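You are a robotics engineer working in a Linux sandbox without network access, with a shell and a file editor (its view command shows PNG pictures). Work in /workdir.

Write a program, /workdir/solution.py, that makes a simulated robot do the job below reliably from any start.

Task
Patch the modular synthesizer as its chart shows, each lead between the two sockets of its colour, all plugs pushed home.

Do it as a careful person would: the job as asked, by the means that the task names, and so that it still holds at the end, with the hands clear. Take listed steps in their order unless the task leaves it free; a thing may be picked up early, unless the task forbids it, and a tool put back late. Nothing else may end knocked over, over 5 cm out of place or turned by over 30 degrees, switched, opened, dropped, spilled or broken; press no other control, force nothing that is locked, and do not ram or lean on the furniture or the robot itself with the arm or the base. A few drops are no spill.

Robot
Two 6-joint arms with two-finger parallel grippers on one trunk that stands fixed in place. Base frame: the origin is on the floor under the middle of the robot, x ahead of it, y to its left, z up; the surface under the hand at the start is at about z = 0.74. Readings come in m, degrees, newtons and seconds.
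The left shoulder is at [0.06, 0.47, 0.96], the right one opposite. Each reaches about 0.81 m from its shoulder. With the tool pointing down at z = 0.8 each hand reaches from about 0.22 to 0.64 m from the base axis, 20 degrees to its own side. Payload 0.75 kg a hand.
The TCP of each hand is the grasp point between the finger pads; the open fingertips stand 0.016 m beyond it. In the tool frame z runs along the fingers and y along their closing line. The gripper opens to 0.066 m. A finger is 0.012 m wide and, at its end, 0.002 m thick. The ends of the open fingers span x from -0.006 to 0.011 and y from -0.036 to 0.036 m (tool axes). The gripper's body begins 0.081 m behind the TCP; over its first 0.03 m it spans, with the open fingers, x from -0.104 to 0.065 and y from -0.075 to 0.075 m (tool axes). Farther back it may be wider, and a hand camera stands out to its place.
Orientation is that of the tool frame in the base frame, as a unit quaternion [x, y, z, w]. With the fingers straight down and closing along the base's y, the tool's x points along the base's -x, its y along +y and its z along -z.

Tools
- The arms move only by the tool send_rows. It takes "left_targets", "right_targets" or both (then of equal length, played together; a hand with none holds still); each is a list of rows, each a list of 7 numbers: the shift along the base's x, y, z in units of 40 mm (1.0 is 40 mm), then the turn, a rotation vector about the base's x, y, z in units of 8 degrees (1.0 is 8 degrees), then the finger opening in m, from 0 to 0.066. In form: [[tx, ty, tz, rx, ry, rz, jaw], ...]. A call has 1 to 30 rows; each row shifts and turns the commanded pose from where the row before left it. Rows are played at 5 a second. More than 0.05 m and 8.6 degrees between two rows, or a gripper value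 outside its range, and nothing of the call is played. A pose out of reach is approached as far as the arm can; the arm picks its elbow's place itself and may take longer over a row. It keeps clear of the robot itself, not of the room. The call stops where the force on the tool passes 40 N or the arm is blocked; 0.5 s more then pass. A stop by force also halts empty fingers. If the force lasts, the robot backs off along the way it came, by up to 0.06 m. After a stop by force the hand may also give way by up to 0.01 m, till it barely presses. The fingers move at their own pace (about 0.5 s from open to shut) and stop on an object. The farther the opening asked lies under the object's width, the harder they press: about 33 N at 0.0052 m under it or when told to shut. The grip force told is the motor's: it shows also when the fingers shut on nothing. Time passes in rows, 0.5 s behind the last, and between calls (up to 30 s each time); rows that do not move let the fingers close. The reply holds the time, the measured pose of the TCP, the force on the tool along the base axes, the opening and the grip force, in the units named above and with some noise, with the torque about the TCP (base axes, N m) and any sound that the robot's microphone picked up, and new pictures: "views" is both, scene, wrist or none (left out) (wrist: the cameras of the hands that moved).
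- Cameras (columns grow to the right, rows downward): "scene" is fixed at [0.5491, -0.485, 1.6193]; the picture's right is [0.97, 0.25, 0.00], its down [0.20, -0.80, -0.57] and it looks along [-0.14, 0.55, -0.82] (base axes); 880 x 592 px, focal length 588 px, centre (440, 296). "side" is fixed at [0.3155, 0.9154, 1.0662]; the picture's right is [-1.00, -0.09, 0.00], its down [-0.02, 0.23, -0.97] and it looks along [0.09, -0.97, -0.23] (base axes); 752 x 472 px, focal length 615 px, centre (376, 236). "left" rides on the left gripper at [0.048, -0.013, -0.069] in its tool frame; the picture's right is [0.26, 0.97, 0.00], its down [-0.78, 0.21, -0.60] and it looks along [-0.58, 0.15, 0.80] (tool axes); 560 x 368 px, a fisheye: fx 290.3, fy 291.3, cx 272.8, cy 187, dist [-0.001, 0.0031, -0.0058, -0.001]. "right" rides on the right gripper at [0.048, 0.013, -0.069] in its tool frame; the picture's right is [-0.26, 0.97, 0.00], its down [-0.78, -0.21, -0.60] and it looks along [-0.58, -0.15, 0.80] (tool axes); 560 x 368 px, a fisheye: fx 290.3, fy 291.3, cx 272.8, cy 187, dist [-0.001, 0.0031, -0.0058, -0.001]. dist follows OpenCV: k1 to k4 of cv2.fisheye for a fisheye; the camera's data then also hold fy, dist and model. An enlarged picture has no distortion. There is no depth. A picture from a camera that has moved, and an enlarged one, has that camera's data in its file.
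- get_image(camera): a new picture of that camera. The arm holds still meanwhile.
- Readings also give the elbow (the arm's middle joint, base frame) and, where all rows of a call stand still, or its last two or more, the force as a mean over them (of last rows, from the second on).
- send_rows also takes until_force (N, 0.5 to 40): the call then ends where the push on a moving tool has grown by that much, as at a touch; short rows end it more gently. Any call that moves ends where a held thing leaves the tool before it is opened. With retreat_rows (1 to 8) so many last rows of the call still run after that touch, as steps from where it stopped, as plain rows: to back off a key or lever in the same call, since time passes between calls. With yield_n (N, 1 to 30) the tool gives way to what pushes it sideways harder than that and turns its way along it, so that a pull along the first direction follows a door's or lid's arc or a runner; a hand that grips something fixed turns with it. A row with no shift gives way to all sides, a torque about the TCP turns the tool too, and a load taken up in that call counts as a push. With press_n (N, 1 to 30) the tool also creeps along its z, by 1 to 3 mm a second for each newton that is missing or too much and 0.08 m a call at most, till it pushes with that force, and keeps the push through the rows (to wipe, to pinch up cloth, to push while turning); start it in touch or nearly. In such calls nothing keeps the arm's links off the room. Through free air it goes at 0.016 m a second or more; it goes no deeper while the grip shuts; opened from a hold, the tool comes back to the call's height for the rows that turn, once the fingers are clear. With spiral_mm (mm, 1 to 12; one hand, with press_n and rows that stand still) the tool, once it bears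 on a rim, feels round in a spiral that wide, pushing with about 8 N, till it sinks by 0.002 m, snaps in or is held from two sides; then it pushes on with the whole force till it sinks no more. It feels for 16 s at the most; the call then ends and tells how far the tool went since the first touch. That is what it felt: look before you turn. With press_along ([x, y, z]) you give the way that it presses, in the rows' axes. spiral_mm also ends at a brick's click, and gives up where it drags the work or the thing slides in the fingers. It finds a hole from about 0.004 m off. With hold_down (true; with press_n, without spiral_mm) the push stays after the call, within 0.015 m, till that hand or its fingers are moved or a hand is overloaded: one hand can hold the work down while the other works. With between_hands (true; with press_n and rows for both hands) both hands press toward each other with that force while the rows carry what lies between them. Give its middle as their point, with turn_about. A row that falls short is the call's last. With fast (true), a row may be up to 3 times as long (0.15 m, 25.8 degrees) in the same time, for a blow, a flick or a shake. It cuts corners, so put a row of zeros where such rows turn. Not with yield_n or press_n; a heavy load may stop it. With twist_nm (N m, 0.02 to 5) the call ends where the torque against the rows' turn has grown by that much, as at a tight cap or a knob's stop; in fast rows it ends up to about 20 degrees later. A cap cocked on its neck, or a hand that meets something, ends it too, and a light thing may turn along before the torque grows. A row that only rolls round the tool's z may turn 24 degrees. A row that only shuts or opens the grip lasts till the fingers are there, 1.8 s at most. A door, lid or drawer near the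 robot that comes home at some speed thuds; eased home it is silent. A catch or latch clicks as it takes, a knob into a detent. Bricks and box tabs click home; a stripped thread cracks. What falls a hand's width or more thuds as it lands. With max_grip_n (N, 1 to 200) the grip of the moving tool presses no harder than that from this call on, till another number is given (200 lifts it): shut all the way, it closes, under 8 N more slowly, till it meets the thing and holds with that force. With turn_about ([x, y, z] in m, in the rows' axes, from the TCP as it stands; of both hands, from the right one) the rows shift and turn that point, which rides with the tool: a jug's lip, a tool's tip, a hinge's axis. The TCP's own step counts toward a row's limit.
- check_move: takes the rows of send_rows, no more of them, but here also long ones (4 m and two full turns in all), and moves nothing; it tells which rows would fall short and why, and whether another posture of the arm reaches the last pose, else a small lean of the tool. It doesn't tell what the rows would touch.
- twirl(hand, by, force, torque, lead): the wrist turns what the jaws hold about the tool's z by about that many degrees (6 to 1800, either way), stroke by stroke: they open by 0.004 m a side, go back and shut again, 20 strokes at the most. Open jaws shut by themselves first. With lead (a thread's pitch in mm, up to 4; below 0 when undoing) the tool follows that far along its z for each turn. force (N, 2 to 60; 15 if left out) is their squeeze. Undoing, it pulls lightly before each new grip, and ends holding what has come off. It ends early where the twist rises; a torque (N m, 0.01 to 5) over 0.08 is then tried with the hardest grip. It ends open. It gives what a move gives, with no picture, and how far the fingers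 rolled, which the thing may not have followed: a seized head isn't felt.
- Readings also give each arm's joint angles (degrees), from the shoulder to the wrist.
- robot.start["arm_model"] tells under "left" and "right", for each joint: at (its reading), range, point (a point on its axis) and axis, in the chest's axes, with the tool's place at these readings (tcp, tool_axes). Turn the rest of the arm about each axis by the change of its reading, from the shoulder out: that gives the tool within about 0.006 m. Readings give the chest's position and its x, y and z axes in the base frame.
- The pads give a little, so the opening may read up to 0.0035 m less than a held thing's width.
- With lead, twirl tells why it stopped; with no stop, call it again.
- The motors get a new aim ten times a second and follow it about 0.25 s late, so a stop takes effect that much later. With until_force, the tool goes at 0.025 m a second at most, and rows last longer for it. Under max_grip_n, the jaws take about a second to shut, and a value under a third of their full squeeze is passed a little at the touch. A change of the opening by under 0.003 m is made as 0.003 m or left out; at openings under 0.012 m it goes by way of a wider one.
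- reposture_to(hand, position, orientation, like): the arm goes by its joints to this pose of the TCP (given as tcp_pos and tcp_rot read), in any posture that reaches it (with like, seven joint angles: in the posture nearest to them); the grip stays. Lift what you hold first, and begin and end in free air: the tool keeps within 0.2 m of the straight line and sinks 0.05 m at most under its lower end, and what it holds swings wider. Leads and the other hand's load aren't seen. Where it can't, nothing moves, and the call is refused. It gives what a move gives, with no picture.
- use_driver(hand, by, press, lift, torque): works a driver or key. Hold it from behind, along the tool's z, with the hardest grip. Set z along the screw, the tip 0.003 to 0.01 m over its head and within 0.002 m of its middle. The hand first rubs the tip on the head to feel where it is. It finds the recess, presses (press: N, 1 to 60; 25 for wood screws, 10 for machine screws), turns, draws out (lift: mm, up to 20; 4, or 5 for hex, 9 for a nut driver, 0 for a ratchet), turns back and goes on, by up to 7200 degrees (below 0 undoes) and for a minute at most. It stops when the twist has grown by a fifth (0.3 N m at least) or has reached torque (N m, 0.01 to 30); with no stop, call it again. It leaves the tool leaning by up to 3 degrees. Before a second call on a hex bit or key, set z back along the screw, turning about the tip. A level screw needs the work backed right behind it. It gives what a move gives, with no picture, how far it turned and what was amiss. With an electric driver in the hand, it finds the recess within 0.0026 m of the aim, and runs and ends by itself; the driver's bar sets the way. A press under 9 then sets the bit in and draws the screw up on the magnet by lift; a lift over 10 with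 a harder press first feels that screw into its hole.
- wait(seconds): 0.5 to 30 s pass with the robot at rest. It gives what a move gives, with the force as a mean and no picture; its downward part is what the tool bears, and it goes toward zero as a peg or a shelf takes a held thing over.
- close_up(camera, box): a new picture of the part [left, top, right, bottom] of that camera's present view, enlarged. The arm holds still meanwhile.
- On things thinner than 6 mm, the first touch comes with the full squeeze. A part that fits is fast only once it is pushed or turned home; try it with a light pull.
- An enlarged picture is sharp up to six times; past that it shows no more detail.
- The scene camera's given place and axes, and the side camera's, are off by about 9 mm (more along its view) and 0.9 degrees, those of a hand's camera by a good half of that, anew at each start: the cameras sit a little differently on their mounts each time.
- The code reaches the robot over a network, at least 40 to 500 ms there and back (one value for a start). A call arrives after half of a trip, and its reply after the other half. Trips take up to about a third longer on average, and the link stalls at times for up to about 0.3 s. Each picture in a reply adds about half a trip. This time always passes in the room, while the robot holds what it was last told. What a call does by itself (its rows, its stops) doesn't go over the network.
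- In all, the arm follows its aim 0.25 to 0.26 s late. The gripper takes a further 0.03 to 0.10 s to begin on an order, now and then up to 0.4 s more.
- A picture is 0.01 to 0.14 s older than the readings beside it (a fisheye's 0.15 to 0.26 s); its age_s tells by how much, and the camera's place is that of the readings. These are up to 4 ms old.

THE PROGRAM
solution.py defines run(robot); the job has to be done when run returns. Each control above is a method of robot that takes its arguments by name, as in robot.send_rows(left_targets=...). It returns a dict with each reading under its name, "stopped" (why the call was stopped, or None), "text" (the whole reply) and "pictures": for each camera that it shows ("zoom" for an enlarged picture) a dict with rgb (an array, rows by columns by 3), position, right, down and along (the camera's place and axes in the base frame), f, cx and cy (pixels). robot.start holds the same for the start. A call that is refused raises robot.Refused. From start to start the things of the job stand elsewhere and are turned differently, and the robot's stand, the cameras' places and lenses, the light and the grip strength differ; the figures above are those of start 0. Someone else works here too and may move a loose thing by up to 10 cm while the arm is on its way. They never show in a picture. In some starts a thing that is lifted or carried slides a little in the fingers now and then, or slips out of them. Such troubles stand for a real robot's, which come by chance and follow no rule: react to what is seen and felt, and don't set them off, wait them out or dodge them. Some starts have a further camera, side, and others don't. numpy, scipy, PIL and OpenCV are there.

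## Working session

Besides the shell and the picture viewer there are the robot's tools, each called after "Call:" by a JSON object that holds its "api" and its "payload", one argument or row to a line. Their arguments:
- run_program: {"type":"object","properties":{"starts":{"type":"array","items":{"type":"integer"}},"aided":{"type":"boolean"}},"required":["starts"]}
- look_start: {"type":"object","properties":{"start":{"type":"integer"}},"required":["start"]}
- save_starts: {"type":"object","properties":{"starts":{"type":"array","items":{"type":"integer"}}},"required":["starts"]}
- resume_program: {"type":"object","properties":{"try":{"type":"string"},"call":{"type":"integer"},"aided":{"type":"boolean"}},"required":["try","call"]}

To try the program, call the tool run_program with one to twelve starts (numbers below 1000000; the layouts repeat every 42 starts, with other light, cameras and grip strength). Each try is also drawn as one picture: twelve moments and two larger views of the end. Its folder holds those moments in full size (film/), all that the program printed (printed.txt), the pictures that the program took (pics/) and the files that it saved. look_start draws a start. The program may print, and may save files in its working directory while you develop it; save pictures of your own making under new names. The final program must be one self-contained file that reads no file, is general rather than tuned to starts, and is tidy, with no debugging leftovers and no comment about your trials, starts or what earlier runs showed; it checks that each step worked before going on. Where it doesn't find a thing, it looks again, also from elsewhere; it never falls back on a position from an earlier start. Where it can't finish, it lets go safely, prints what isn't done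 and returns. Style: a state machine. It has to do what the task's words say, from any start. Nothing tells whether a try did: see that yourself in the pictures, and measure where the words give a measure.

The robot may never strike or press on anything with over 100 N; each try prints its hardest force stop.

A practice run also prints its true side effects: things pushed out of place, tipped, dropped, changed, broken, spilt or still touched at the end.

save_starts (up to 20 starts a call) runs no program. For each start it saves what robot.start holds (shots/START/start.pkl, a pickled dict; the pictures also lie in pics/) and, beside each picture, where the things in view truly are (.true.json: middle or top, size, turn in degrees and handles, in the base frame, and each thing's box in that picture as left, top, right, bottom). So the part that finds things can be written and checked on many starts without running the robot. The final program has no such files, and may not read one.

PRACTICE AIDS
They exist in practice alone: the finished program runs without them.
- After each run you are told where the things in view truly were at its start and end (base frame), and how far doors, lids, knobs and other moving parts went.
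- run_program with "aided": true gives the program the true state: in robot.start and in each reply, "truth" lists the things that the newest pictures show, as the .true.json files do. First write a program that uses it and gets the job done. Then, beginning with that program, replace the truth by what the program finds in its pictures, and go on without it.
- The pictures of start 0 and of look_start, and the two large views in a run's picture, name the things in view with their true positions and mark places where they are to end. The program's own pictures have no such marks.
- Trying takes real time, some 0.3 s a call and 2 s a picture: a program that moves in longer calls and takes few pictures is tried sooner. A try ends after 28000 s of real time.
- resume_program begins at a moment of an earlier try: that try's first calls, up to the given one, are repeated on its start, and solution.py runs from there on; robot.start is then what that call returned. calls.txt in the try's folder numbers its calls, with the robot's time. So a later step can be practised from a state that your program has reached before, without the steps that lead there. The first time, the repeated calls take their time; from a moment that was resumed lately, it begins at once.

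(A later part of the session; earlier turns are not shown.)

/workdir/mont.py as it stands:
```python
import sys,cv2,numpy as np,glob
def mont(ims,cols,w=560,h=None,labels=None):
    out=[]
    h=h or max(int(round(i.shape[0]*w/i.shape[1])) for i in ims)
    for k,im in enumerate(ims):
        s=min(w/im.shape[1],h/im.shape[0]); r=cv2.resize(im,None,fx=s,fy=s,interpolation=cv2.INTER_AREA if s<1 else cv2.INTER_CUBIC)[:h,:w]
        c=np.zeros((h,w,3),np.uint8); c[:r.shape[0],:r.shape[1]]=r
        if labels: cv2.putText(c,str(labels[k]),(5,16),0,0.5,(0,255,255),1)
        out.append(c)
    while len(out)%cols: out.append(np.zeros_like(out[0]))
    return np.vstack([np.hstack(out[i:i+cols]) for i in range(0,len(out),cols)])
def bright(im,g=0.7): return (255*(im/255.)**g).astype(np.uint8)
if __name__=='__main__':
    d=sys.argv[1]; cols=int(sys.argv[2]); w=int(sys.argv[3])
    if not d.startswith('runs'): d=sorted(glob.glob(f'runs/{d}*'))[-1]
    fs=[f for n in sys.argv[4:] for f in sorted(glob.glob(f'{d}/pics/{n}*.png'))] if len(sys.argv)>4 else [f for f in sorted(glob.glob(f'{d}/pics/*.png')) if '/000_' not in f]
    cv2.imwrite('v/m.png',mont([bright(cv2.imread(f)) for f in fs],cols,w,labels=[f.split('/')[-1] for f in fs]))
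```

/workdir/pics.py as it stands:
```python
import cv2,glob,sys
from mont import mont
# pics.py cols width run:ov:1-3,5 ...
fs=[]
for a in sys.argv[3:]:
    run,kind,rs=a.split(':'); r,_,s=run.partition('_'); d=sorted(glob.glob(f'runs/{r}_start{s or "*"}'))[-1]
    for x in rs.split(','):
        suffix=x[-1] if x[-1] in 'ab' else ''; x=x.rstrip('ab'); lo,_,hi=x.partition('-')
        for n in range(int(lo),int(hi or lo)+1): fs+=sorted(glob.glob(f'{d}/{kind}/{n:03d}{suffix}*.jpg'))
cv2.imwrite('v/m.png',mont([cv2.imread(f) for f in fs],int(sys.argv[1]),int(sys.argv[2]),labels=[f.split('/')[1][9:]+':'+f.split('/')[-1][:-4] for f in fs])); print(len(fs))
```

```bash
cd /workdir && cat src/i_plans.py
```

```text
HOVER = 0.085
SAFE_X = 0.31  # a lead hangs no nearer than this, so that it would fall on the table
GRIP_SPOT = {"pin": 0.018, "barrel": -0.02}  # along the plug
PICK_OPENING = {"pin": 0.018, "barrel": 0.025}
LEANS = vec(24, 27, 30, 34, 38, 42)
CATCHES = ((30, 18), (37, -22), (37, 28), (43, -22))  # least lean and cant at which a hanging plug is caught, try by try


def grip_on(part, lean):
    """A plug held by its pin or its barrel, in the tool frame; `lean` is the angle of its axis from the tool's z toward x."""
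    depth = 0.007 + (part == "barrel") * 0.003 * np.cos(np.radians(lean))
    return Pose(vec(FINGER_X, 0, FINGER_TIP) - np.multiply.outer(depth, UP), rot_y(np.radians(lean))).ahead(-GRIP_SPOT[part])


def off_the_ground(goal, plug, part):
    """A tool's goal at a lying plug, drawn back so that the fingertips stay above what the plug lies on."""
    corners = [(FINGER_X + x, y * (PICK_OPENING[part] / 2 + 0.001), FINGER_TIP) for x in (-0.006, 0.006) for y in (-1, 1)]
    ground = min(plug.ahead(-BARREL_LENGTH / 2).p[2] - BARREL_RADIUS, plug.ahead(PIN_LENGTH).p[2] - TIP_RADIUS)
    return goal.ahead(-over(ground + 0.0005 - goal.spread(np.array(corners))[..., 2].min(-1)) / np.maximum(-goal.z[..., 2], 0.3))


def swivelled(held, degrees):
    """A held plug after it has turned between the fingers."""
    return nudged(Pose(np.zeros(3), np.eye(3)), vec(0, 0, 0, 0, math.radians(degrees), 0), vec(FINGER_X, 0, FINGER_TIP - 0.008)) @ held


def following(goal, expected, seen):
    """A tool's goal at an expected plug, moved along to where the plug is seen."""
    spin = turn_onto(expected.z, seen.z)
    return Pose(seen.p + spin @ (goal.p - expected.p), spin @ goal.R)


def catching(plug, lean, cant):
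    """A tool's pose at a hanging plug's barrel, canted to one side so that the cord passes by the gripper's body."""
    spot = GRIP_SPOT["barrel"]
    canted = Pose(plug.ahead(spot).p, plug.R @ rot_x(math.radians(cant))).ahead(-spot)
    return canted @ grip_on("barrel", lean).inverse()


def closing_on(upright, lean, cant, plug):
    """The same for a plug that hangs aslant from a bent cord; the tool follows the slant only so far as it keeps off the cord."""
    slant, spot = np.clip(plug.z @ upright.R, (-1, -0.12, 0), (0.1, 0.12, 1)), GRIP_SPOT["barrel"]
    return catching(Pose(plug.ahead(spot).p, upright.R @ turn_onto(UP, unit(slant))).ahead(-spot), lean, cant)


def before(goal, plug, back):
    """A catching tool's pose drawn back and up from the hanging plug, which takes it away from the cord."""
    return goal.shifted(back * (plug.R[..., 0] + 0.6 * UP))


def near_any(points, spots, reach):
    """How many of the spots lie near each point, counting less with distance."""
    return sum(ramp(length(points - spot), reach, 0) for spot in spots)


def lean_of(held):
    return np.degrees(np.arctan2(held.z[..., 0], held.z[..., 2]))


def effort(hand, q):
    """Dislike of a posture for its distance from the present one and from a relaxed wrist."""
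    return length(q - hand.q) + 0.7 * length(q[..., 3:] - (0, 1.1, 0))


def wrenching(plug, way):
    """Dislike of a cord that leads off this way from a held plug, for how it would turn the plug in the fingers."""
    return 2 * np.abs((way * plug.R[..., 0]).sum(-1)) + 3 * over((way * plug.z).sum(-1) + 0.3)


def tool_axes(heading, tilt, roll):
    return tool(heading, tilt) @ rot_z(np.radians(roll))


def bearing(hand, point):
    return heading_of(point - hand.arm.shoulder)


def within_reach(hand, pose):
    """The pose, drawn in toward the shoulder and tipped down as far as the arm needs."""
    inward = unit((hand.arm.shoulder - pose.p) * (1, 1, 0))
    shifts, tips = np.array(list(itertools.product(np.linspace(0, 0.25, 26), np.linspace(0, 0.6, 16)))).T
    poses = Pose(pose.p + np.outer(shifts, inward), turn(np.outer(tips, np.cross(inward, UP))) @ pose.R)
    q = hand.arm.posture(poses)
    return poses[(hand.arm.strain(q, 8) + 20 * shifts + 10 * tips + 10 * over(np.abs(q[:, 3] - hand.q[3]) - 1)).argmin()]


def plan_view(hand, target, distance, turned=0, tilt=0, roll=0):
    """A reachable pose, tilted further if need be, from which the hand's camera sees the target beyond its fingertips."""
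    for tilt in range(tilt, 60, 5):
        axes = tool_axes(bearing(hand, target) + turned, tilt, roll)
        pose = Pose(target - axes @ (distance * unit(vec(-0.2, 0, 1)) + hand.mount.p), axes)
        if hand.arm.strain(hand.arm.posture(pose), 10) == 0:
            return pose
    return None


def plan_pick(room, sight, hand, plug, part):
    """The tool's pose for taking a lying plug by its pin or barrel, with the plan's faults and dislike."""
    heading, tilt, spot = heading_of(plug.z), degrees_between(-UP, plug.z), GRIP_SPOT[part]
    sweep = plane_points(Pose((FINGER_X, 0, FINGER_TIP - 0.004), np.eye(3)), 0.006, 0.016, 0.003).reshape(-1, 3)

    def goals(rows):
        way, lean, cant, skew = np.where(rows[..., 0] < 0, -1, 1), rows[..., 1], rows[..., 2], rows[..., 3]
        frame = Pose(plug.ahead(spot).p, tool_axes(heading + skew, tilt, cant + 90 * (1 + way))).ahead(-spot)
        return frame @ grip_on(part, way * (90 - lean)).inverse()

    def cost(rows):
        deep = goals(rows)
        goal, faults = off_the_ground(deep, plug, part), 0
        for back in (0.055, 0):
            q = hand.arm.posture(goal.ahead(-back))
            spheres = body(hand, q, PICK_OPENING[part])
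            faults = faults + 2 * hand.arm.strain(q, 12) + room.faults(without_fingers(spheres), 0.012)
        shallowness = 1000 * length(goal.p - deep.p)
        faults = faults + lack(room.gap(spheres), -0.003) + 4 * over(shallowness - 4)
        awkwardness = (((rows[:, 1:] - (5, 0, 0)) / (20, 15, 8)) ** 2).sum(1)
        awkwardness += (part == "pin") * (rows[:, 0] >= 0) * 0.5 * over(rows[:, 1] - 20)  # the barrel would be hard to get at
        return faults, 0.3 * effort(hand, q) + 0.5 * shallowness + awkwardness + 30 * sight.clutter(goal.spread(sweep)).mean(-1)

    best, faults, dislike = minimise(cost, (-1, -35, -35, -22), (1, 45, 35, 22), count=300)
    return goals(best), faults, dislike


def plan_pass(planner, giver, taker, lean, tried):
    """Poses of both tools at which the taker can grip the free part of the giver's plug, and the plan's faults.

    The taker grips a barrel at the given lean, with the cord leaving on the side away from its camera.
    Its wrist keeps away from the places that were tried in vain.
    """
    room, anchor = planner.room, planner.anchor

    def goals(rows):
        frames = [Pose(rows[..., :3], tool_axes(rows[..., 3], rows[..., 4], rows[..., k])) for k in (5, 6)]
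        grip = grip_on("barrel", lean) if giver.hold == "pin" else grip_on("pin", np.sign(rows[..., 7]) * 70 + 40 * rows[..., 7])
        return frames[0] @ giver.held.inverse(), frames[1] @ grip.inverse(), frames[1]

    def cost(rows):
        give, take, plug = goals(rows)
        q = {giver: giver.arm.posture(give), taker: taker.arm.posture(take)}
        giving, taking = body(giver, q[giver]), body(taker, q[taker], 0.028)
        faults = sum(hand.arm.strain(q[hand]) + hand.arm.strain(hand.arm.posture(pose.ahead(-0.055)), 8)
                     for hand, pose in ((giver, give), (taker, take)))
        faults += room.faults(giving, 0.02) + room.faults(taking, 0.02)
        faults += lack(gap_between(without_fingers(giving), taking), 0.02) + lack(gap_between(giving, without_fingers(taking)), 0.02)
        view = beads((take @ taker.mount).p, plug.ahead(-BARREL_LENGTH / 2).p, 6, 0.004)
        faults += lack(gap_between(view, giving if giver.hold == "pin" else without_fingers(giving)), 0.006)
        dislike = effort(giver, q[giver]) + 0.5 * effort(taker, q[taker]) + 0.25 * lack(gap_between(giving, taking), 0.006)
        dislike += 4 * near_any(take.ahead(-Arm.HAND).p, tried, 0.15)
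        if anchor:
            slack, way = cord_slack(plug, anchor), unit(cord_end(anchor) - cord_end(plug))
            faults += lack(slack, 0.025)
            dislike += 0.03 * lack(-slack, -0.07) + wrenching(give @ giver.held, way)
            cord = beads(cord_end(plug), np.broadcast_to(cord_end(anchor), plug.p.shape), 8, 0.002)
        else:
            spot, way = hanging_spot(plug), -UP
            cord = beads(cord_end(plug), spot - PIN_LENGTH * UP, 8, 0.01)
            faults += 0.5 * room.faults(cord, 0.03) + lack(spot[:, 0], SAFE_X) + drooping(plug)
            dislike += 0.02 * lack(plug.p[:, 0], SAFE_X)
        dislike += 0.1 * sum(lack(gap_between(cord, without_fingers(spheres)), 0.005) for spheres in (giving, taking))
        if giver.hold == "pin":
            faults += 40 * over(0.3 + (way * plug.R[..., 0]).sum(-1)) + 0.3 * wrapping(plug, cord_end(anchor))
        else:
            dislike += 2 * np.abs((give.R[..., 1] * unit(view[0][:, 0] - view[0][:, -1])).sum(-1)) + ((np.abs(rows[:, 7]) - 0.6) / 0.5) ** 2
        return faults, dislike

    low, high = (anchor.p - (0.22, 0.22, -0.08), anchor.p + (0.1, 0.22, 0.28)) if anchor else ((0.22, -0.3, 1.05), (0.5, 0.3, 1.3))
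    best, faults, _ = minimise(cost, (*low, -200, 0, -200, -200, -1), (*high, 200, 140, 200, 200, 1), count=1000, rounds=8)
    return *goals(best)[:2], faults


def plan_catch(planner, holder, catcher, lean, cant, onward, tried):
    """The holder's pose, the plug that hangs from it (turned as it is to be caught), and the plan's faults.

    The catcher's posture is to be near the one that it goes on to, its wrist away from the places tried in vain.
    """
    room = planner.room

    def goals(rows):
        plug = Pose(rows[..., :3], tool_axes(rows[..., 3], rows[..., 4], rows[..., 5]))
        return plug @ holder.held.inverse(), Pose(hanging_spot(plug), tool(rows[..., 6]))

    def cost(rows):
        hold, hanging = goals(rows)
        q = holder.arm.posture(hold)
        holding, cord = body(holder, q), beads(cord_end(hold @ holder.held), hanging.ahead(PIN_LENGTH).p, 10, 0.005)
        faults = holder.arm.strain(q, 12) + room.faults(holding, 0.03) + room.faults(cord, 0.035) + lack(room.arch_gap(cord), 0.06)
        faults += lack(hanging.p[:, 0], SAFE_X - 0.01) + lack(gap_between(cord, without_fingers(holding)), 0.01)
        for side, (back, beyond) in itertools.product((-1, 1), ((0.1, 0), (0, 0.02), (0, 0))):
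            catch = before(catching(hanging, lean, side * abs(cant) * SIDE[catcher.name]), hanging, back)
            catch = catch.shifted(beyond * unit(hanging.p - catcher.arm.shoulder))
            q_catch = catcher.arm.posture(catch)
            spheres = body(catcher, q_catch, OPEN)
            faults += catcher.arm.strain(q_catch, 18) + room.faults(spheres, 0.03) + lack(gap_between(holding, spheres), 0.04)
        dislike = effort(holder, q) + length(q_catch - onward) + 3 * (hanging.p[:, 2] - PANEL_Z) + 0.02 * lack(rows[:, 0], SAFE_X)
        return faults, dislike + 4 * near_any(catch.ahead(-Arm.HAND).p, tried, 0.15)

    ahead = bearing(catcher, room.panel.p)
    best, faults, _ = minimise(cost, (0.22, -0.35, 1.05, -200, 80, -200, ahead - 120), (0.58, 0.35, 1.35, 200, 140, 200, ahead + 120),
                               count=1000, rounds=8)
    return *goals(best), faults


def over_socket(panel, socket, heading, height):
    """A plug upright over a socket, the front of its barrel at that height."""
    return Pose(panel.world(SOCKETS[socket]) + height * UP, tool(heading, 0))


class Seating:
    """How well a hand can put a plug into a socket, for arrays of grips and of the tool's headings."""

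    def __init__(self, room, hand, socket, held=None, heading=None, aside=0):
        self.panel, self.spot, self.crowdings = room.panel, room.panel.world(SOCKETS[socket]), {}
        self.too_steep = 0 if held else 50 * (LEANS[:, None] < CATCHES[0][0])
        held = held or grip_on("barrel", LEANS[:, None])
        self.heading = bearing(hand, self.spot) + np.arange(-120, 121, 8) if heading is None else heading
        home = over_socket(room.panel, socket, self.heading, 0) @ held.inverse()
        self.postures = [hand.arm.posture(pose) for pose in (home.shifted(HOVER * UP + aside), home)]
        self.spheres = body(hand, self.postures[1], 0.014)
        self.faults = sum(hand.arm.strain(q, 12) for q in self.postures) + lack(room.gap(without_fingers(self.spheres)), 0.008)
        self.awkwardness = ((lean_of(held) - 24) / 7) ** 2 + 0.5 * length(self.postures[1][..., 3:] - (0, 1.1, 0))

    def crowding(self, pair):
        """How much a cord over that pair of sockets is in the way; it may catch on the camera above all."""
        if pair not in self.crowdings:
            lens = self.spheres[0][..., CAMERA_SPHERE, :]
            gaps, view = (fence_gaps(self.panel, spheres, [pair], ARCH_HALF, ARCH_HEIGHT)
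                          for spheres in (self.spheres, beads(lens, self.spot, 5, 0.0)))
            self.crowdings[pair] = (0.5 * lack(gaps[..., CAMERA_SPHERE], 0.012) + 0.07 * lack(gaps[..., CAMERA_SPHERE], 0.04)
                                    + 0.2 * lack(gaps[..., :FINGER_SPHERES].min(-1), 0.005)
                                    + 0.1 * lack(gaps.min(-1), 0.012) + 0.15 * lack(view.min(-1), 0.005))
        return self.crowdings[pair]

    def dislike(self, arches, far_end=None):
        """Dislike among these cords, with the lead's own cord going to a far end that should not lie behind the hand."""
        dislike = self.awkwardness + sum(self.crowding(pair) for pair in arches)
        if far_end is None:
            return dislike + self.too_steep
        way = far_end - self.spot
        return dislike + 10 * over(0.3 - np.cos(np.radians(self.heading) - np.arctan2(way[..., 1], way[..., 0])))

    def cost(self, arches, far_end=None):
        return 2 * self.faults + self.dislike(arches, far_end)


def plan_order(room, hands, pairs):
    """All ways to go on with these pairs of sockets, as (cost of all that is left, pair, hand, sockets in order)."""
    seatings = {(hand, socket): Seating(room, hand, socket) for hand in hands for pair in pairs for socket in pair}

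    @functools.lru_cache(None)
    def ways(left):
        arches, found = room.arches() + [pair for pair in pairs if pair not in left], []
        for pair, hand in itertools.product(left, hands):
            later = min((way[0] for way in ways(left - {pair})), default=0)
            for first, second in (pair, pair[::-1]):
                if second not in room.seated:
                    cost = seatings[hand, second].cost(arches, room.panel.world(SOCKETS[first])).min()
                    cost += 0 if first in room.seated else seatings[hand, first].cost(arches).min()
                    found.append((later + cost, pair, hand, (first, second)))
        return found

    return ways(frozenset(pairs))


def plan_press(room, hands, socket, far_end):
    """The hand, the lean and the heading for getting at a plug that stands in its socket."""
    plans = []
    for hand in hands:
        seating = Seating(room, hand, socket)
        costs = seating.cost([pair for pair in room.arches() if socket not in pair], far_end)
        lean, heading = np.unravel_index(costs.argmin(), costs.shape)
        plans.append((costs.min(), hand, LEANS[lean], seating.heading[heading]))
    return min(plans, key=lambda plan: plan[0])[1:]


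def plan_descent(room, socket, retries):
    """How far beside its socket a plug goes down, so that it takes no patched cord down with it."""
    asides = np.array([radius * compass(angle) for radius in (0, 0.012, 0.024) for angle in range(0, 360, 15)])
    tips = room.panel.world(SOCKETS[socket]) + asides + 0.02 * UP
    column = beads(tips, tips + HOVER * UP, 5, BARREL_RADIUS)
    dislike = 3 * lack(room.gap(column), 0.008) + lack(room.arch_gap(column), 0.025) + 150 * length(asides)
    return asides[(dislike + CHANCE.uniform(0, 10 * retries, len(asides))).argmin()]


def plan_insertion(planner, hand, helper, socket, aside, shunned):
    """The heading for the inserting tool and, where the helper holds the lead's other plug, its place meanwhile."""
    room, spot = planner.room, planner.room.panel.world(SOCKETS[socket])

    def waiting(rows):
        return Pose(spot + rows[..., 1:4], tool_axes(rows[..., 4], rows[..., 5], rows[..., 6]))

    def cost(rows):
        seating = Seating(room, hand, socket, hand.held, rows[:, 0], aside)
        faults, dislike = seating.faults, sum(4 * ramp(np.abs(rows[:, 0] - heading), 25, 0) for heading in shunned)
        if not helper.hold:
            return faults, dislike + seating.dislike(room.arches(), planner.anchor.p)
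        wait = waiting(rows)
        q_wait, plug = helper.arm.posture(wait), wait @ helper.held
        faults = faults + helper.arm.strain(q_wait) + 0.3 * lack(plug.p[:, 0], SAFE_X - 0.04)
        for q in seating.postures:
            faults = faults + planner.faults({hand: q, helper: q_wait}, [helper], margin=0.03, plugs_clear=[helper])
        dislike = dislike + 0.7 * effort(helper, q_wait) + 0.05 * lack(cord_end(plug)[:, 2], PANEL_Z + 0.12)
        dislike = dislike + wrenching(plug, unit(spot + 0.1 * UP - cord_end(plug)))
        return faults, dislike + seating.dislike(room.arches(), cord_end(plug))

    ahead, across = bearing(hand, spot), bearing(helper, spot)
    best, faults, _ = minimise(cost, (ahead - 120, -0.27, -0.27, 0.06, across - 90, -10, -120),
                               (ahead + 120, 0.2, 0.27, 0.28, across + 90, 110, 120), count=800, rounds=8)
    return best[0], waiting(best), faults
```

```bash
cd /workdir && ls runs/043_start60/ runs/043_start60/ov | head -40; python3 pics.py 3 520 043_60:ov:219-232
```

```text
runs/043_start60/:
calls.txt
cp
film
film.png
log.pkl
notes.txt
ov
pics
pk
printed.txt
solution.py

runs/043_start60/ov:
220.jpg
220.pkl
221.jpg
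221.pkl
223.jpg
223.pkl
224.jpg
224.pkl
226.jpg
226.pkl
227.jpg
227.pkl
228.jpg
228.pkl
229.jpg
229.pkl
8
```

View /workdir/v/m.png

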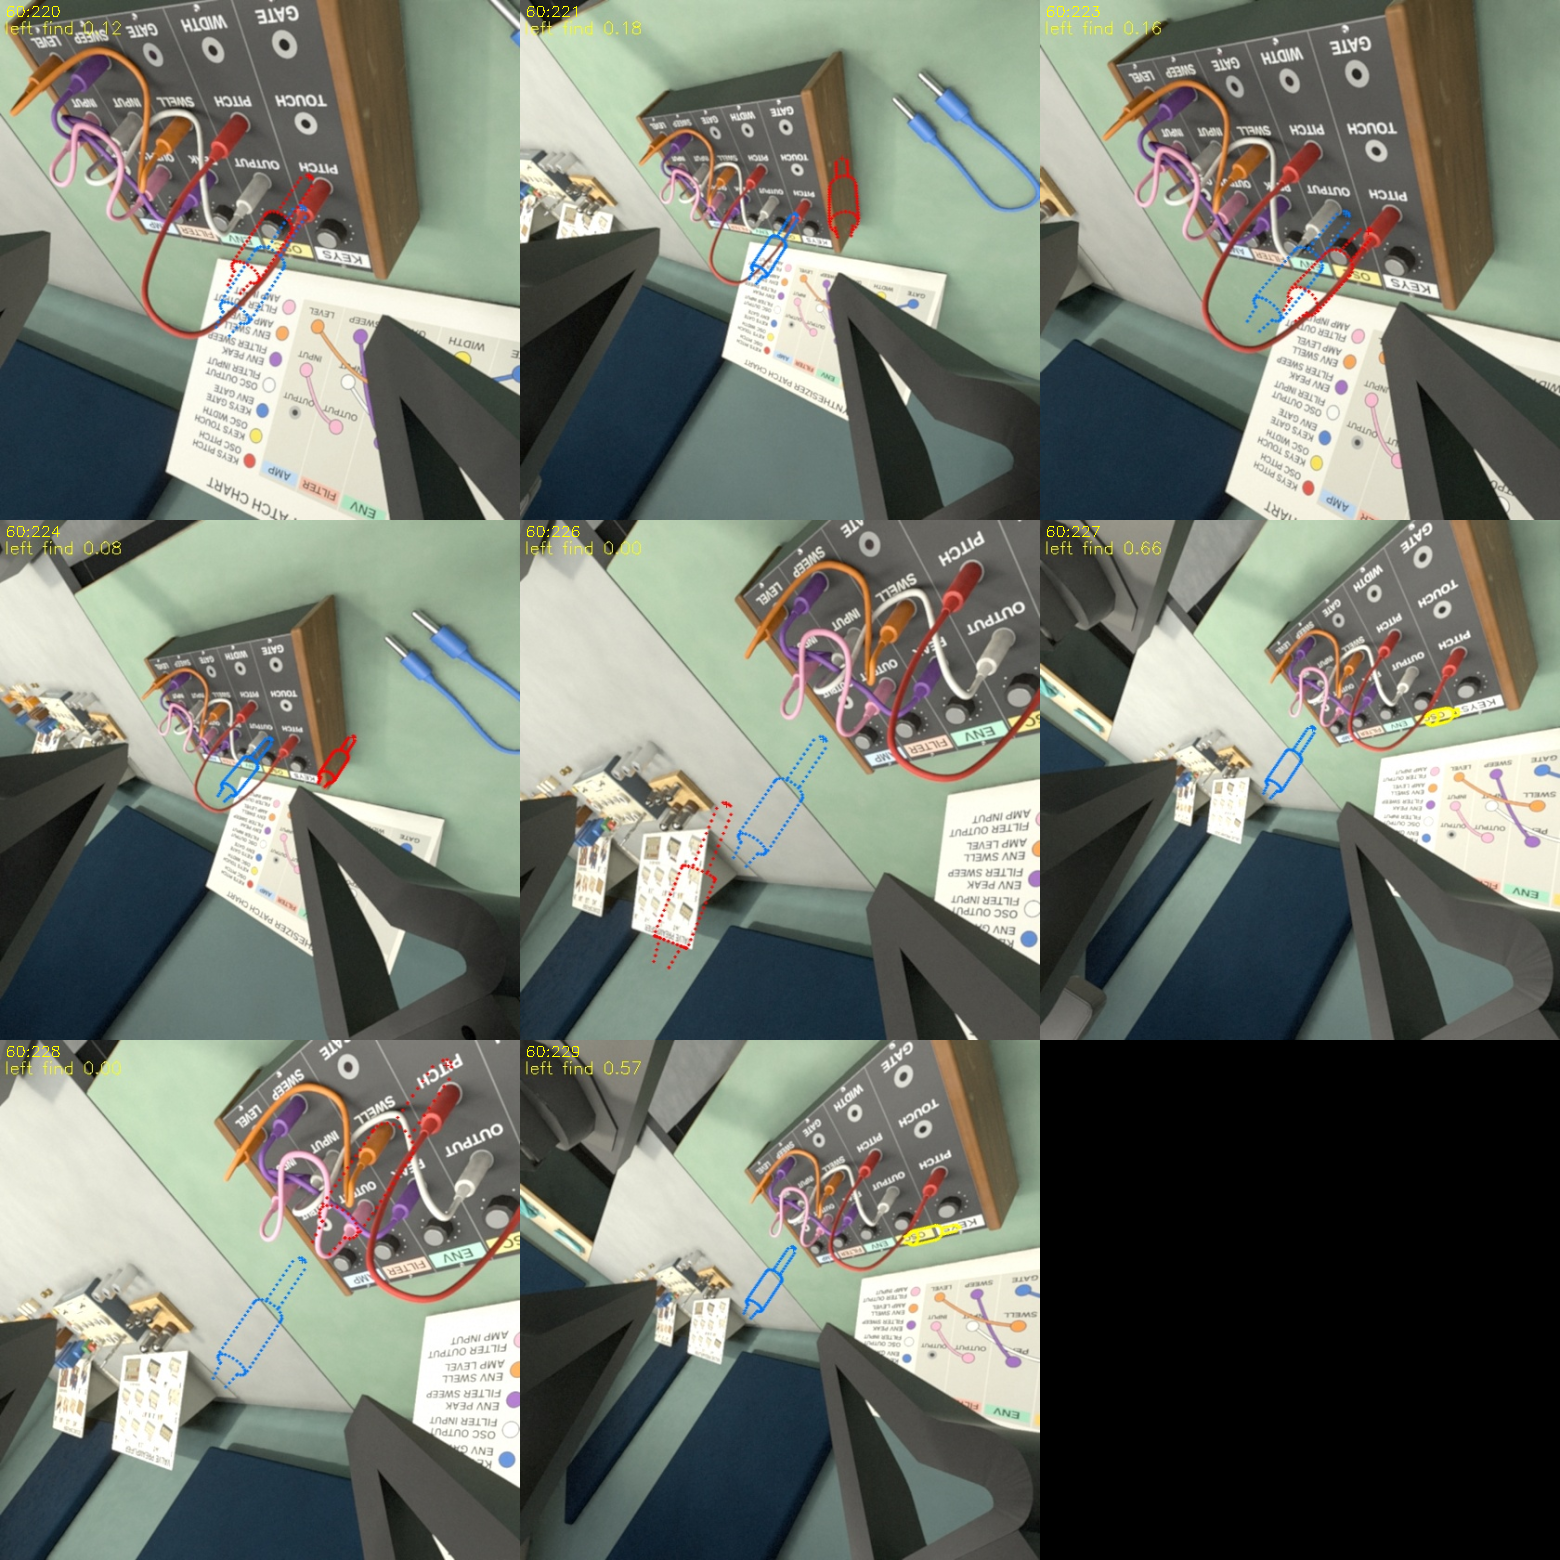

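View /workdir/runs/043_start60/film.png

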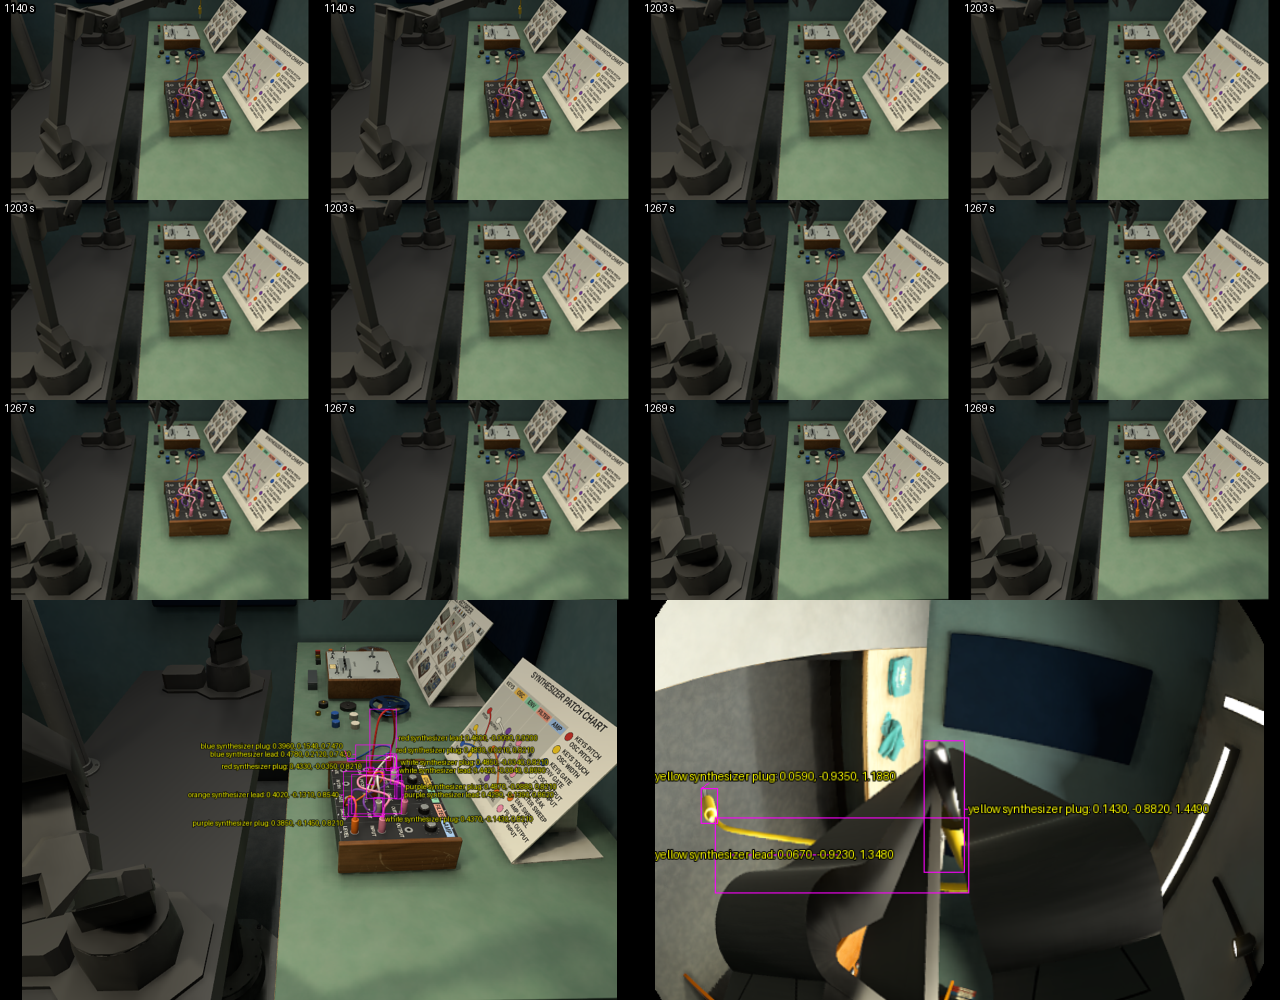

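```bash
cd /workdir && ls runs/043_start60/film runs/043_start60/pk runs/043_start60/pics | head -60; grep -h "did not arrive" runs/03[3-9]*/notes.txt runs/04[0-2]*/notes.txt | head -20; echo; grep -h "hanging off by" runs/03[3-9]*/notes.txt | awk '{gsub(/[\[\]]/,""); d=sqrt($5*$5+$6*$6+$7*$7); if (d>45) print}' | head -60; grep -h "hanging off by" runs/03[3-9]*/notes.txt | wc -l
```

```text
runs/043_start60/film:
00_1140s.png
01_1140s.png
02_1203s.png
03_1203s.png
04_1203s.png
05_1203s.png
06_1267s.png
07_1267s.png
08_1267s.png
09_1267s.png
10_1269s.png
11_1269s.png

runs/043_start60/pics:
680_zoom.json
680_zoom.png
684_zoom.json
684_zoom.png
685_zoom.json
685_zoom.png
686_zoom.json
686_zoom.png
687_zoom.json
687_zoom.png
690_zoom.json
690_zoom.png
691_zoom.json
691_zoom.png
692_zoom.json
692_zoom.png
693_zoom.json
693_zoom.png
696_zoom.json
696_zoom.png
697_zoom.json
697_zoom.png
701_zoom.json
701_zoom.png
702_zoom.json
702_zoom.png
710_zoom.json
710_zoom.png
711_zoom.json
711_zoom.png
718_zoom.json
718_zoom.png
719_zoom.json
719_zoom.png
725_zoom.json
725_zoom.png
726_zoom.json
726_zoom.png
734_zoom.json
734_zoom.png
735_zoom.json
735_zoom.png

runs/043_start60/pk:
222a.jpg
!! 302 insert: the left hand did not arrive

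   232 hanging off by -34.6 31.8 -3.5 -0.05 -0.02 -1.00 1.09
   194 hanging off by 23.7 5.7 51.1 0.08 0.01 -1.00 1.26
    25 hanging off by 23.8 38.5 18.3 0.28 -0.07 -0.96 1.11
    29 hanging off by -42.1 -21.2 1.9 0.03 -0.22 -0.97 1.20
   244 hanging off by -6.1 50.5 -31.0 0.01 -0.07 -1.00 0.15
    52 hanging off by -22.7 12.8 69.0 -0.17 0.43 -0.88 0.00
    54 hanging off by 11.2 -46.4 10.0 0.05 0.08 -0.99 0.83
   267 hanging off by 19.9 -2.5 59.7 0.07 -0.04 -1.00 1.28
    39 hanging off by 11.6 61.7 36.7 0.11 0.21 -0.97 0.51
   141 hanging off by -36.3 -38.1 -30.3 0.03 0.09 -1.00 1.03
   149 hanging off by 40.4 11.6 21.5 -0.25 0.24 -0.94 0.49
   154 hanging off by 59.2 -13.9 0.4 0.01 0.04 -1.00 0.19
   237 hanging off by -19.7 11.4 56.3 -0.08 -0.03 -1.00 1.28
   249 hanging off by 7.5 48.2 -1.6 -0.08 0.06 -0.99 1.02
    99 hanging off by -7.8 -48.8 70.1 -0.18 -0.54 -0.82 0.43
   239 hanging off by 49.1 -40.7 -88.8 0.51 0.14 -0.85 0.50
   241 hanging off by 69.2 -76.8 -124 0.42 0.15 -0.90 0.60
   243 hanging off by 71.2 -81.1 -127 0.43 0.07 -0.90 0.62
   251 hanging off by 53.4 19.1 -0.6 -0.08 0.21 -0.98 0.73
   260 hanging off by 55.7 8.1 3.9 -0.00 0.22 -0.98 0.47
   264 hanging off by 66.8 9.2 14.0 -0.09 0.27 -0.96 0.77
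   272 hanging off by 56.4 1.7 10.9 -0.08 0.07 -0.99 1.21
328
```

```bash
cd /workdir && cat src/h_room.py src/c_motion.py
```

```text
CORD_LENGTH, CORD_BEND = 0.25, 0.027
ARCH_HALF, ARCH_HEIGHT = 0.02, 0.135
FINGER_SPHERES, CAMERA_SPHERE = 12, 22


def hand_spheres(name, opening):
    """The gripper as spheres (x, y, z, radius) in the tool frame, the fingers first."""
    spheres = []
    for back, side in itertools.product((0.004, 0.012, 0.022, 0.036, 0.054, 0.075), (1, -1)):
        radius = 0.0045 + 0.22 * back
        spheres.append((FINGER_X, side * (opening / 2 + 0.2 * back), FINGER_TIP - back, radius))
    spheres += [(0, y, -0.1, 0.026) for y in np.linspace(-0.054, 0.054, 5)]
    spheres += [(0, 0, z, 0.038) for z in (-0.135, -0.17, -0.2)]
    spheres += [(-0.087, 0, -0.117, 0.03), (-0.05, 0, -0.125, 0.022), (0.05, -0.013 * SIDE[name], -0.074, 0.019)]
    return np.array(spheres)


def body(hand, q, opening=None):
    """Gripper, forearm and held plug at these joint angles, as sphere centres in the base frame and radii."""
    elbow, wrist, pose = hand.arm.links(q)
    spheres = hand_spheres(hand.name, opening or max(hand.width, hand.jaw))
    centres = spheres[:, :3] @ np.swapaxes(pose.R, -1, -2) + pose.p[..., None, :]
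    forearm = elbow[..., None, :] + np.linspace(0, 0.8, 5)[:, None] * (wrist - elbow)[..., None, :]
    return np.concatenate([centres, forearm], -2), np.r_[spheres[:, 3], np.full(5, 0.042)]


def without_fingers(spheres):
    return spheres[0][..., FINGER_SPHERES:, :], spheres[1][FINGER_SPHERES:]


def beads(start, end, count, radius):
    """A row of spheres between two points."""
    return start[..., None, :] + np.linspace(0, 1, count)[:, None] * (end - start)[..., None, :], np.full(count, radius)


def hanging_spot(plug):
    """About where the front of the other plug's barrel hangs when only this one is held."""
    half_bend = np.arccos(np.clip(plug.z[..., 2:], -1, 1)) / 2
    drop = CORD_LENGTH + 0.012 + PLUG_BACK - 2 * CORD_BEND * (1 - np.cos(half_bend))
    return plug.ahead(-PLUG_BACK).p - 2 * CORD_BEND * np.sin(half_bend) * unit(plug.z * (1, 1, 0)) - drop * UP


def cord_end(plug):
    """The point behind a plug from which its cord can go any way."""
    return plug.ahead(-PLUG_BACK - CORD_BEND).p


def cord_slack(one, another):
    return CORD_LENGTH - 2 * CORD_BEND - length(cord_end(one) - cord_end(another))


def wrapping(plug, far_end):
    """Millimetres by which the cord's far end lies where the cord would double back round a plug held by its barrel."""
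    x, y, z = np.moveaxis(((far_end - plug.p)[..., None, :] @ plug.R)[..., 0, :], -1, 0)
    return 1000 * over(np.minimum(z + 0.04, x + 0.04 - 0.6 * np.abs(y)))


def drooping(plug):
    """Faults of a plug from which its lead hangs: if it points down, the cord falls past it and may wind round it."""
    return 30 * over(-0.2 - plug.z[..., 2])


def gap_between(a, b):
    """The least distance between two sets of spheres."""
    squares = (a[0] ** 2).sum(-1)[..., :, None] + (b[0] ** 2).sum(-1)[..., None, :] - 2 * a[0] @ np.swapaxes(b[0], -1, -2)
    return (np.sqrt(over(squares)) - a[1][:, None] - b[1]).min((-1, -2))


def lack(gap, wanted):
    """Millimetres by which a gap falls short."""
    return 1000 * over(wanted - gap)


def fence_gaps(panel, spheres, pairs, half_width, height):
    """Each sphere's distance to the nearest of upright walls that stand on the panel between pairs of sockets."""
    points = panel.local(spheres[0])
    starts, ends = (np.array([SOCKETS[pair[k]][:2] for pair in pairs]) for k in (0, 1))
    flat, chords = points[..., :2], ends - starts
    ahead, spans = flat @ chords.T - (starts * chords).sum(1), (chords ** 2).sum(1) + 1e-12
    along = np.clip(ahead / spans, 0, 1)
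    squares = ((starts ** 2).sum(1) - 2 * flat @ starts.T + along * (along * spans - 2 * ahead)).min(-1) + (flat ** 2).sum(-1)
    return box_gaps(np.stack([np.sqrt(over(squares)) - half_width, points[..., 2] - height], -1)) - spheres[1]


def box_gaps(beyond):
    """Signed distance to a box from how far a point lies beyond its faces along each axis."""
    return length(over(beyond)) - over(-beyond.max(-1))


class Room:
    """What the hands keep clear of: the furniture, the synthesizer, its chart, and the leads that are patched."""

    def __init__(self):
        self.panel = None
        self.chart = None
        self.seated = {}

    def blocks(self):
        """Boxes as (frame, low corner, high corner)."""
        base = Pose(np.zeros(3), np.eye(3))
        blocks = [(base, (-1, -2, 0), (2, 2, TABLE_Z)), (base, (-1, -2, 0), (0.18, 2, 0.835)),
                  (base, (-1, -0.15, 0), (0.09, 0.15, 2))]
        blocks += [(base, (-0.1, y - 0.06, 0), (0.13, y + 0.06, 1.0)) for y in (0.47, -0.47)]
        if self.panel:
            blocks += [(self.panel, (-0.085, -0.152, -0.1), (0.147, 0.152, 0.003)),
                       (self.panel, (0.08, -0.13, 0), (0.112, 0.13, 0.03))]
        return blocks + ([(self.chart, *CHART_BOX)] if self.chart else [])

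    def arches(self):
        """The pairs of sockets over which a cord stands."""
        return [(a, b) for a, b in itertools.combinations(sorted(self.seated), 2) if self.seated[a] == self.seated[b]]

    def gap(self, spheres):
        """The least distance from a set of spheres to the hard things in the room."""
        gaps = []
        for frame, low, high in self.blocks():
            inside = frame.local(spheres[0])
            gaps.append(box_gaps(np.maximum(low - inside, inside - high)) - spheres[1])
        if self.seated:
            gaps.append(fence_gaps(self.panel, spheres, list(zip(self.seated, self.seated)), BARREL_RADIUS, PLUG_BACK))
        return np.min(gaps, axis=(0, -1))

    def hides(self, point, eye):
        """Whether a hard thing lies between the eye and a point."""
        return self.gap(beads(eye, point + 0.01 * unit(eye - point), 60, 0.0)) < -0.004

    def arch_gap(self, spheres):
        """The least distance from a set of spheres to where the patched cords stand."""
        arches = self.arches()
        return fence_gaps(self.panel, spheres, arches, ARCH_HALF, ARCH_HEIGHT).min(-1) if arches else 1.0

    def faults(self, spheres, margin):
        """Millimetres of missing clearance. Cords give way, so those to cords count less; but they may lean far out."""
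        to_cords = self.arch_gap(spheres)
        return lack(self.gap(spheres), margin) + 0.2 * lack(to_cords, margin) + 0.1 * lack(to_cords, 2.5 * margin)


def minimise(cost, low, high, count=600, rounds=6, start=None):
    """Search a box of parameters; cost(rows) gives each row's faults and its dislike. Returns the best row and its faults."""
    low, high = np.array(low, float), np.array(high, float)
    rows = CHANCE.uniform(low, high, (2 * count, len(low)))
    if start is not None:
        rows[0] = start
    for step in range(rounds + 1):
        faults, dislike = cost(rows)
        order = np.argsort(faults + dislike)[:count // 20]
        if step == rounds:
            return rows[order[0]], float(faults[order[0]]), float(dislike[order[0]])
        parents = np.repeat(rows[order], 19, axis=0)
        rows = np.vstack([rows[order], parents + CHANCE.normal(size=parents.shape) * (high - low) * 0.1 * 0.6 ** step])
        rows = np.clip(rows, low, high)


class Planner:
    """Finds routes that keep the arms off the room and each other, and the lead slack and free."""

    def __init__(self, hands, room):
        self.hands, self.room = hands, room
        self.anchor = None

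    def faults(self, postures, moving, margin=0.025, plugs_clear=None):
        """Millimetres of missing clearance for arrays of postures of both hands."""
        bodies = {hand: body(hand, q) for hand, q in postures.items()}
        faults = 2 * lack(gap_between(*bodies.values()), margin + 0.005)
        for hand in moving:
            faults = faults + self.room.faults(bodies[hand], margin)
        plugs = {hand: hand.arm.forward(q) @ hand.held for hand, q in postures.items() if hand.hold}
        for hand, plug in plugs.items():
            shape = beads(plug.ahead(PIN_LENGTH).p, plug.ahead(-PLUG_BACK).p, 3, 0.007)
            other = next(bodies[other] for other in bodies if other is not hand)
            faults = faults + lack(gap_between(shape, other), margin)
            if hand in (plugs_clear or moving):
                faults = faults + self.room.faults(shape, 0.012)
        ends = list(plugs.values()) + ([self.anchor] if self.anchor else [])
        if len(ends) == 2:
            slack = cord_slack(*ends)
            faults = faults + lack(slack, 0.012) + (0.2 * lack(-slack, -0.06) if len(plugs) == 2 else 0)
            faults = faults + sum(0.3 * wrapping(plug, cord_end(end)) for (hand, plug), end in zip(plugs.items(), ends[::-1])
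                                  if hand.hold == "barrel")
            cord = beads(*np.broadcast_arrays(*map(cord_end, ends)), 8, 0.002)
        elif plugs:
            cord = beads(cord_end(ends[0]), hanging_spot(ends[0]) - PIN_LENGTH * UP, 10, 0.01)
            faults = faults + 0.5 * self.room.faults(cord, 0.01) + drooping(ends[0])
        else:
            return faults
        for hand, spheres in bodies.items():
            faults = faults + 0.5 * lack(gap_between(cord, without_fingers(spheres) if hand.hold else spheres), 0 if hand.hold else 0.02)
        return faults

    def routes(self, goals):
        """Joint routes for the hands that have goals: curves bent away from whatever is in the way."""
        t = np.linspace(0, 1, 21)[:, None]
        bends = np.c_[t * (1 - t) ** 2, t ** 2 * (1 - t)] * 6.75

        def curves(rows):
            pulls = rows.reshape(len(rows), len(goals), 2, 6)
            return {hand: hand.q + t * (goal - hand.q) + bends @ pulls[:, k] for k, (hand, goal) in enumerate(goals.items())}

        def cost(rows):
            moving = curves(rows)
            faults = self.faults({hand: moving.get(hand, hand.q) for hand in self.hands}, goals)
            faults = faults + sum(hand.arm.strain(q, margin=8) for hand, q in moving.items())
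            excused = np.maximum(faults[:, :1] * (1 - t.T) ** 3, faults[:, -1:] * t.T ** 3)
            return over(faults - excused).max(1) + over(faults - excused).mean(1), 4 * length(rows)

        best = np.zeros(12 * len(goals))
        faults = cost(best[None])[0][0]
        for span, count, enough in ((0.25, 120, 3), (0.5, 120, 4), (0.8, 240, 12)):
            if faults > enough:
                limit = np.tile(vec(1, 1, 1, 1.5, 1.5, 1.5) * span, 2 * len(goals))
                best, faults, _ = minimise(cost, -limit, limit, count=count, rounds=7, start=best)
        return {hand: curve[0] for hand, curve in curves(best[None]).items()}, faults
OPEN = 0.066


class Setback(Exception):
    """A step did not work; the state machine looks again and recovers."""


class Blocked(Setback):
    """Something has held a moving hand back."""


class Hand:
    """One arm with its readings, the slack in its joints and the plug that it holds."""

    DEAD_BAND = np.radians([0.17, 0.76, 0.42, 0.18, 0.2, 0.2])
    BREAKAWAY = np.radians([0.09, 0.13, 0.14, 0.22, 0.25, 0.25])
    STIFFNESS = vec(65, 255, 385, 80, 130, 35)

    def __init__(self, start, name):
        self.name, self.arm = name, Arm(start, name)
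        self.offsets, self.slack, self.lens_shift = np.zeros(6), np.zeros(6), np.zeros(3)
        self.gains = np.ones(3, np.float32)
        self.jaw = OPEN
        self.hold, self.held = None, None
        self.read(start)
        self.fisheye = Camera(start["pictures"][name])
        self.mount = self.pose.inverse() @ self.fisheye.pose

    def read(self, reply):
        self.width = reply[self.name + "_width"]
        self.force = np.array(reply[self.name + "_contact_force"])
        self.locate(Pose(reply[self.name + "_tcp_pos"], Rotation.from_quat(reply[self.name + "_tcp_rot"]).as_matrix()))

    def locate(self, told):
        """Take the tool's pose as the motors tell it, and correct it by the joints' offsets."""
        self.q = self.arm.posture(told) + self.offsets
        self.pose = self.arm.forward(self.q)

    @property
    def eye(self):
        return self.pose @ self.mount.shifted(self.lens_shift)

    @property
    def plug(self):
        return self.pose @ self.held

    def rows(self, path):
        """Rows that lead along the joint path; they cross each joint's dead band where it reverses."""
        slacks, slack = [self.slack], np.zeros(6)
        for change in np.diff([self.q, *path], axis=0):
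            slack = np.clip(slack + change / self.BREAKAWAY, -1, 1)
            slacks.append(slack)
        return self.steps(np.array([self.q, *path]) + np.array(slacks) * self.DEAD_BAND), slack

    def steps(self, aims):
        """Rows that take the motors' aim from each of these postures to the next."""
        poses = self.arm.forward(aims - self.offsets)
        turns = rotvec_of(poses.R[1:] @ np.swapaxes(poses.R[:-1], 1, 2))
        return np.c_[np.diff(poses.p, axis=0) / 0.04, np.degrees(turns) / 8, np.full(len(turns), self.jaw)]

    def still(self, count):
        return [[0] * 6 + [self.jaw]] * count

    def note_slack(self, before, goal, slack):
        """Work out where in its dead band each joint has come to rest."""
        moved = self.q - before
        left_over = slack + (goal - self.q) / self.DEAD_BAND
        if np.abs(moved).max() > math.radians(8):
            self.slack = slack
        else:
            trust = np.where(np.abs(moved) > self.BREAKAWAY, 0.55, 0.2)
            self.slack = left_over + trust * (np.clip(moved / self.BREAKAWAY, -1, 1) - left_over)


def eased(count):
    """Parts of a way for so many rows, with a gentle start and end."""
    t = np.arange(1, count + 1) / count
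    return t if count < 4 else t - 0.8 * np.sin(math.tau * t) / math.tau


def straight(hand, goals):
    """The joint route on which the tool goes straight to each of the goals in turn."""
    poses = [hand.pose]
    for goal in goals:
        distance, angle = poses[-1].gap(goal)
        poses += [poses[-1].toward(goal, part) for part in np.linspace(0, 1, 2 + int(max(distance / 0.015, angle / 4)))[1:]]
    route = np.array([hand.arm.posture(pose) for pose in poses])
    strain = hand.arm.strain(route, margin=3)
    if strain.max() > strain[0] + 0.5 or np.abs(np.diff(route, axis=0)).max() > 0.8:
        raise Setback(f"the {hand.name} hand cannot reach its aim")
    return route


class Rig:
    """Both arms and their cameras."""

    def __init__(self, robot):
        self.robot = robot
        self.hands = [Hand(robot.start, name) for name in HANDS]
        self.scene = Camera(robot.start["pictures"]["scene"])
        self.snapped = False  # whether a plug was heard to snap home

    def listen(self, reply):
        self.snapped |= "snap" in str(reply.get("heard"))

    def take(self, reply):
        """Take in the readings of a reply."""
        self.listen(reply)
        for hand in self.hands:
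            hand.read(reply)
        for hand in self.hands:
            if hand.hold and hand.width < 0.0025:
                hand.hold = None
                raise Setback(f"the plug slipped out of the {hand.name} hand")

    def send(self, rows):
        """Play rows for one or both hands."""
        reply = self.robot.send_rows(**{hand.name + "_targets": targets for hand, targets in rows.items()})
        if reply["stopped"]:
            for hand in rows:
                hand.slack = np.zeros(6)
        self.take(reply)
        if reply["stopped"]:
            raise Blocked(reply["stopped"].split(" (the readings")[0])

    def wait(self, seconds):
        self.take(self.robot.wait(seconds=seconds))

    def play(self, paths):
        """Go along joint paths of equal length, and let the arms come to rest."""
        plans = {hand: (hand.q, *hand.rows(path)) for hand, path in paths.items()}
        longest = np.max([np.maximum(length(rows[:, :3]) / 1.24, length(rows[:, 3:6]) / 1.07)
                          for _, rows, _ in plans.values()], axis=0)
        pieces = np.ceil(longest + 1e-9).astype(int)
        targets = {}
        for hand, (_, rows, _) in plans.items():
            rows[:, :6] /= pieces[:, None]
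            targets[hand] = np.repeat(rows, pieces, axis=0).tolist() + hand.still(2)
        for first in range(0, pieces.sum() + 2, 30):
            self.send({hand: rows[first:first + 30] for hand, rows in targets.items()})
        for hand, (before, _, slack) in plans.items():
            hand.note_slack(before, paths[hand][-1], slack)

    def follow(self, routes, speed=1.0):
        """Go along joint routes of equal length in step with each other, at an eased pace."""
        needs = []
        for hand, route in routes.items():
            poses = hand.arm.forward(route)
            gaps = np.array([poses[i].gap(poses[i + 1]) for i in range(len(route) - 1)]) / (0.024, 4.4)
            needs += [*gaps.T, np.degrees(np.abs(np.diff(route, axis=0)).max(1)) / 7]
        marks = np.r_[0, np.cumsum(np.max(needs, axis=0) + 1e-6)] / speed
        legs = math.ceil(marks[-1] / 26)
        for leg in range(legs):
            parts = (leg + eased(math.ceil(marks[-1] / legs))) / legs
            self.play({hand: np.array([np.interp(parts * marks[-1], marks, joint) for joint in route.T]).T for hand, route in routes.items()})

    def go(self, hand, *goals, speed=1.0):
        """Move one tool straight to each pose in turn."""
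        self.follow({hand: straight(hand, goals)}, speed)

    def grip(self, hand, opening, rows=1):
        hand.jaw = opening
        self.send({hand: hand.still(rows)})

    def push_down(self, hand, pose, force):
        """Push the held plug down from a pose, with a sway so that it does not jam.

        Each joint aims beyond the pose by what the force bends it.
        """
        torques = hand.arm.torques(hand.q, hand.plug.p, -force * UP)
        outward = (pose.p - hand.arm.shoulder) * (1, 1, 0)
        reach = 0.005 - 0.002 * ramp(norm(outward), 0.57, 0.63)  # a stretched arm is stiffer
        sway = reach * np.sin(np.linspace(0, math.tau, 13))[:, None] * unit(outward)
        aims = hand.arm.posture(pose.shifted(sway)) + torques / hand.STIFFNESS + 0.8 * np.clip(2 * torques, -1, 1) * hand.DEAD_BAND
        onset = np.linspace(hand.q + hand.slack * hand.DEAD_BAND, aims[0], 3, endpoint=False)
        self.send({hand: hand.steps(np.vstack([onset, aims])).tolist() + hand.still(2)})
        hand.slack = (aims[-1] - hand.q) / hand.DEAD_BAND

    def overview(self, point, radius):
        """An enlarged picture from the scene camera of what lies within a radius of a point."""
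        size = vec(*self.scene.rgb.shape[1::-1])
        middle, half = np.clip(self.scene.project(point), 0, size), self.scene.focal[0] * radius / norm(point - self.scene.pose.p)
        return self.close_up("scene", [*np.maximum(middle - half, 0), *np.minimum(middle + half, size)])

    def close_up(self, camera, box):
        reply = self.robot.close_up(camera=camera, box=[int(edge) for edge in box])
        self.listen(reply)
        return Camera(reply["pictures"]["zoom"])

    def picture(self, hand, box):
        """An enlarged picture of a part of the hand's view, with the camera at its corrected place."""
        camera = self.close_up(hand.name, box)
        hand.locate(camera.pose @ hand.mount.inverse())
        camera.pose = hand.eye
        return camera

    def look(self, hand, point, radius):
        """An enlarged picture of what lies within a radius of a point."""
        hand.fisheye.pose = hand.eye
        height, width = hand.fisheye.rgb.shape[:2]
        half = np.clip(hand.fisheye.focal[0] * math.atan2(radius, norm(point - hand.eye.p)), 45, 200)
        u, v = np.clip(hand.fisheye.project(point), 10, (width - 10, height - 10))
        return self.picture(hand, [max(u - half, 0), max(v - half, 0), min(u + half, width), min(v + half, height)])
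```

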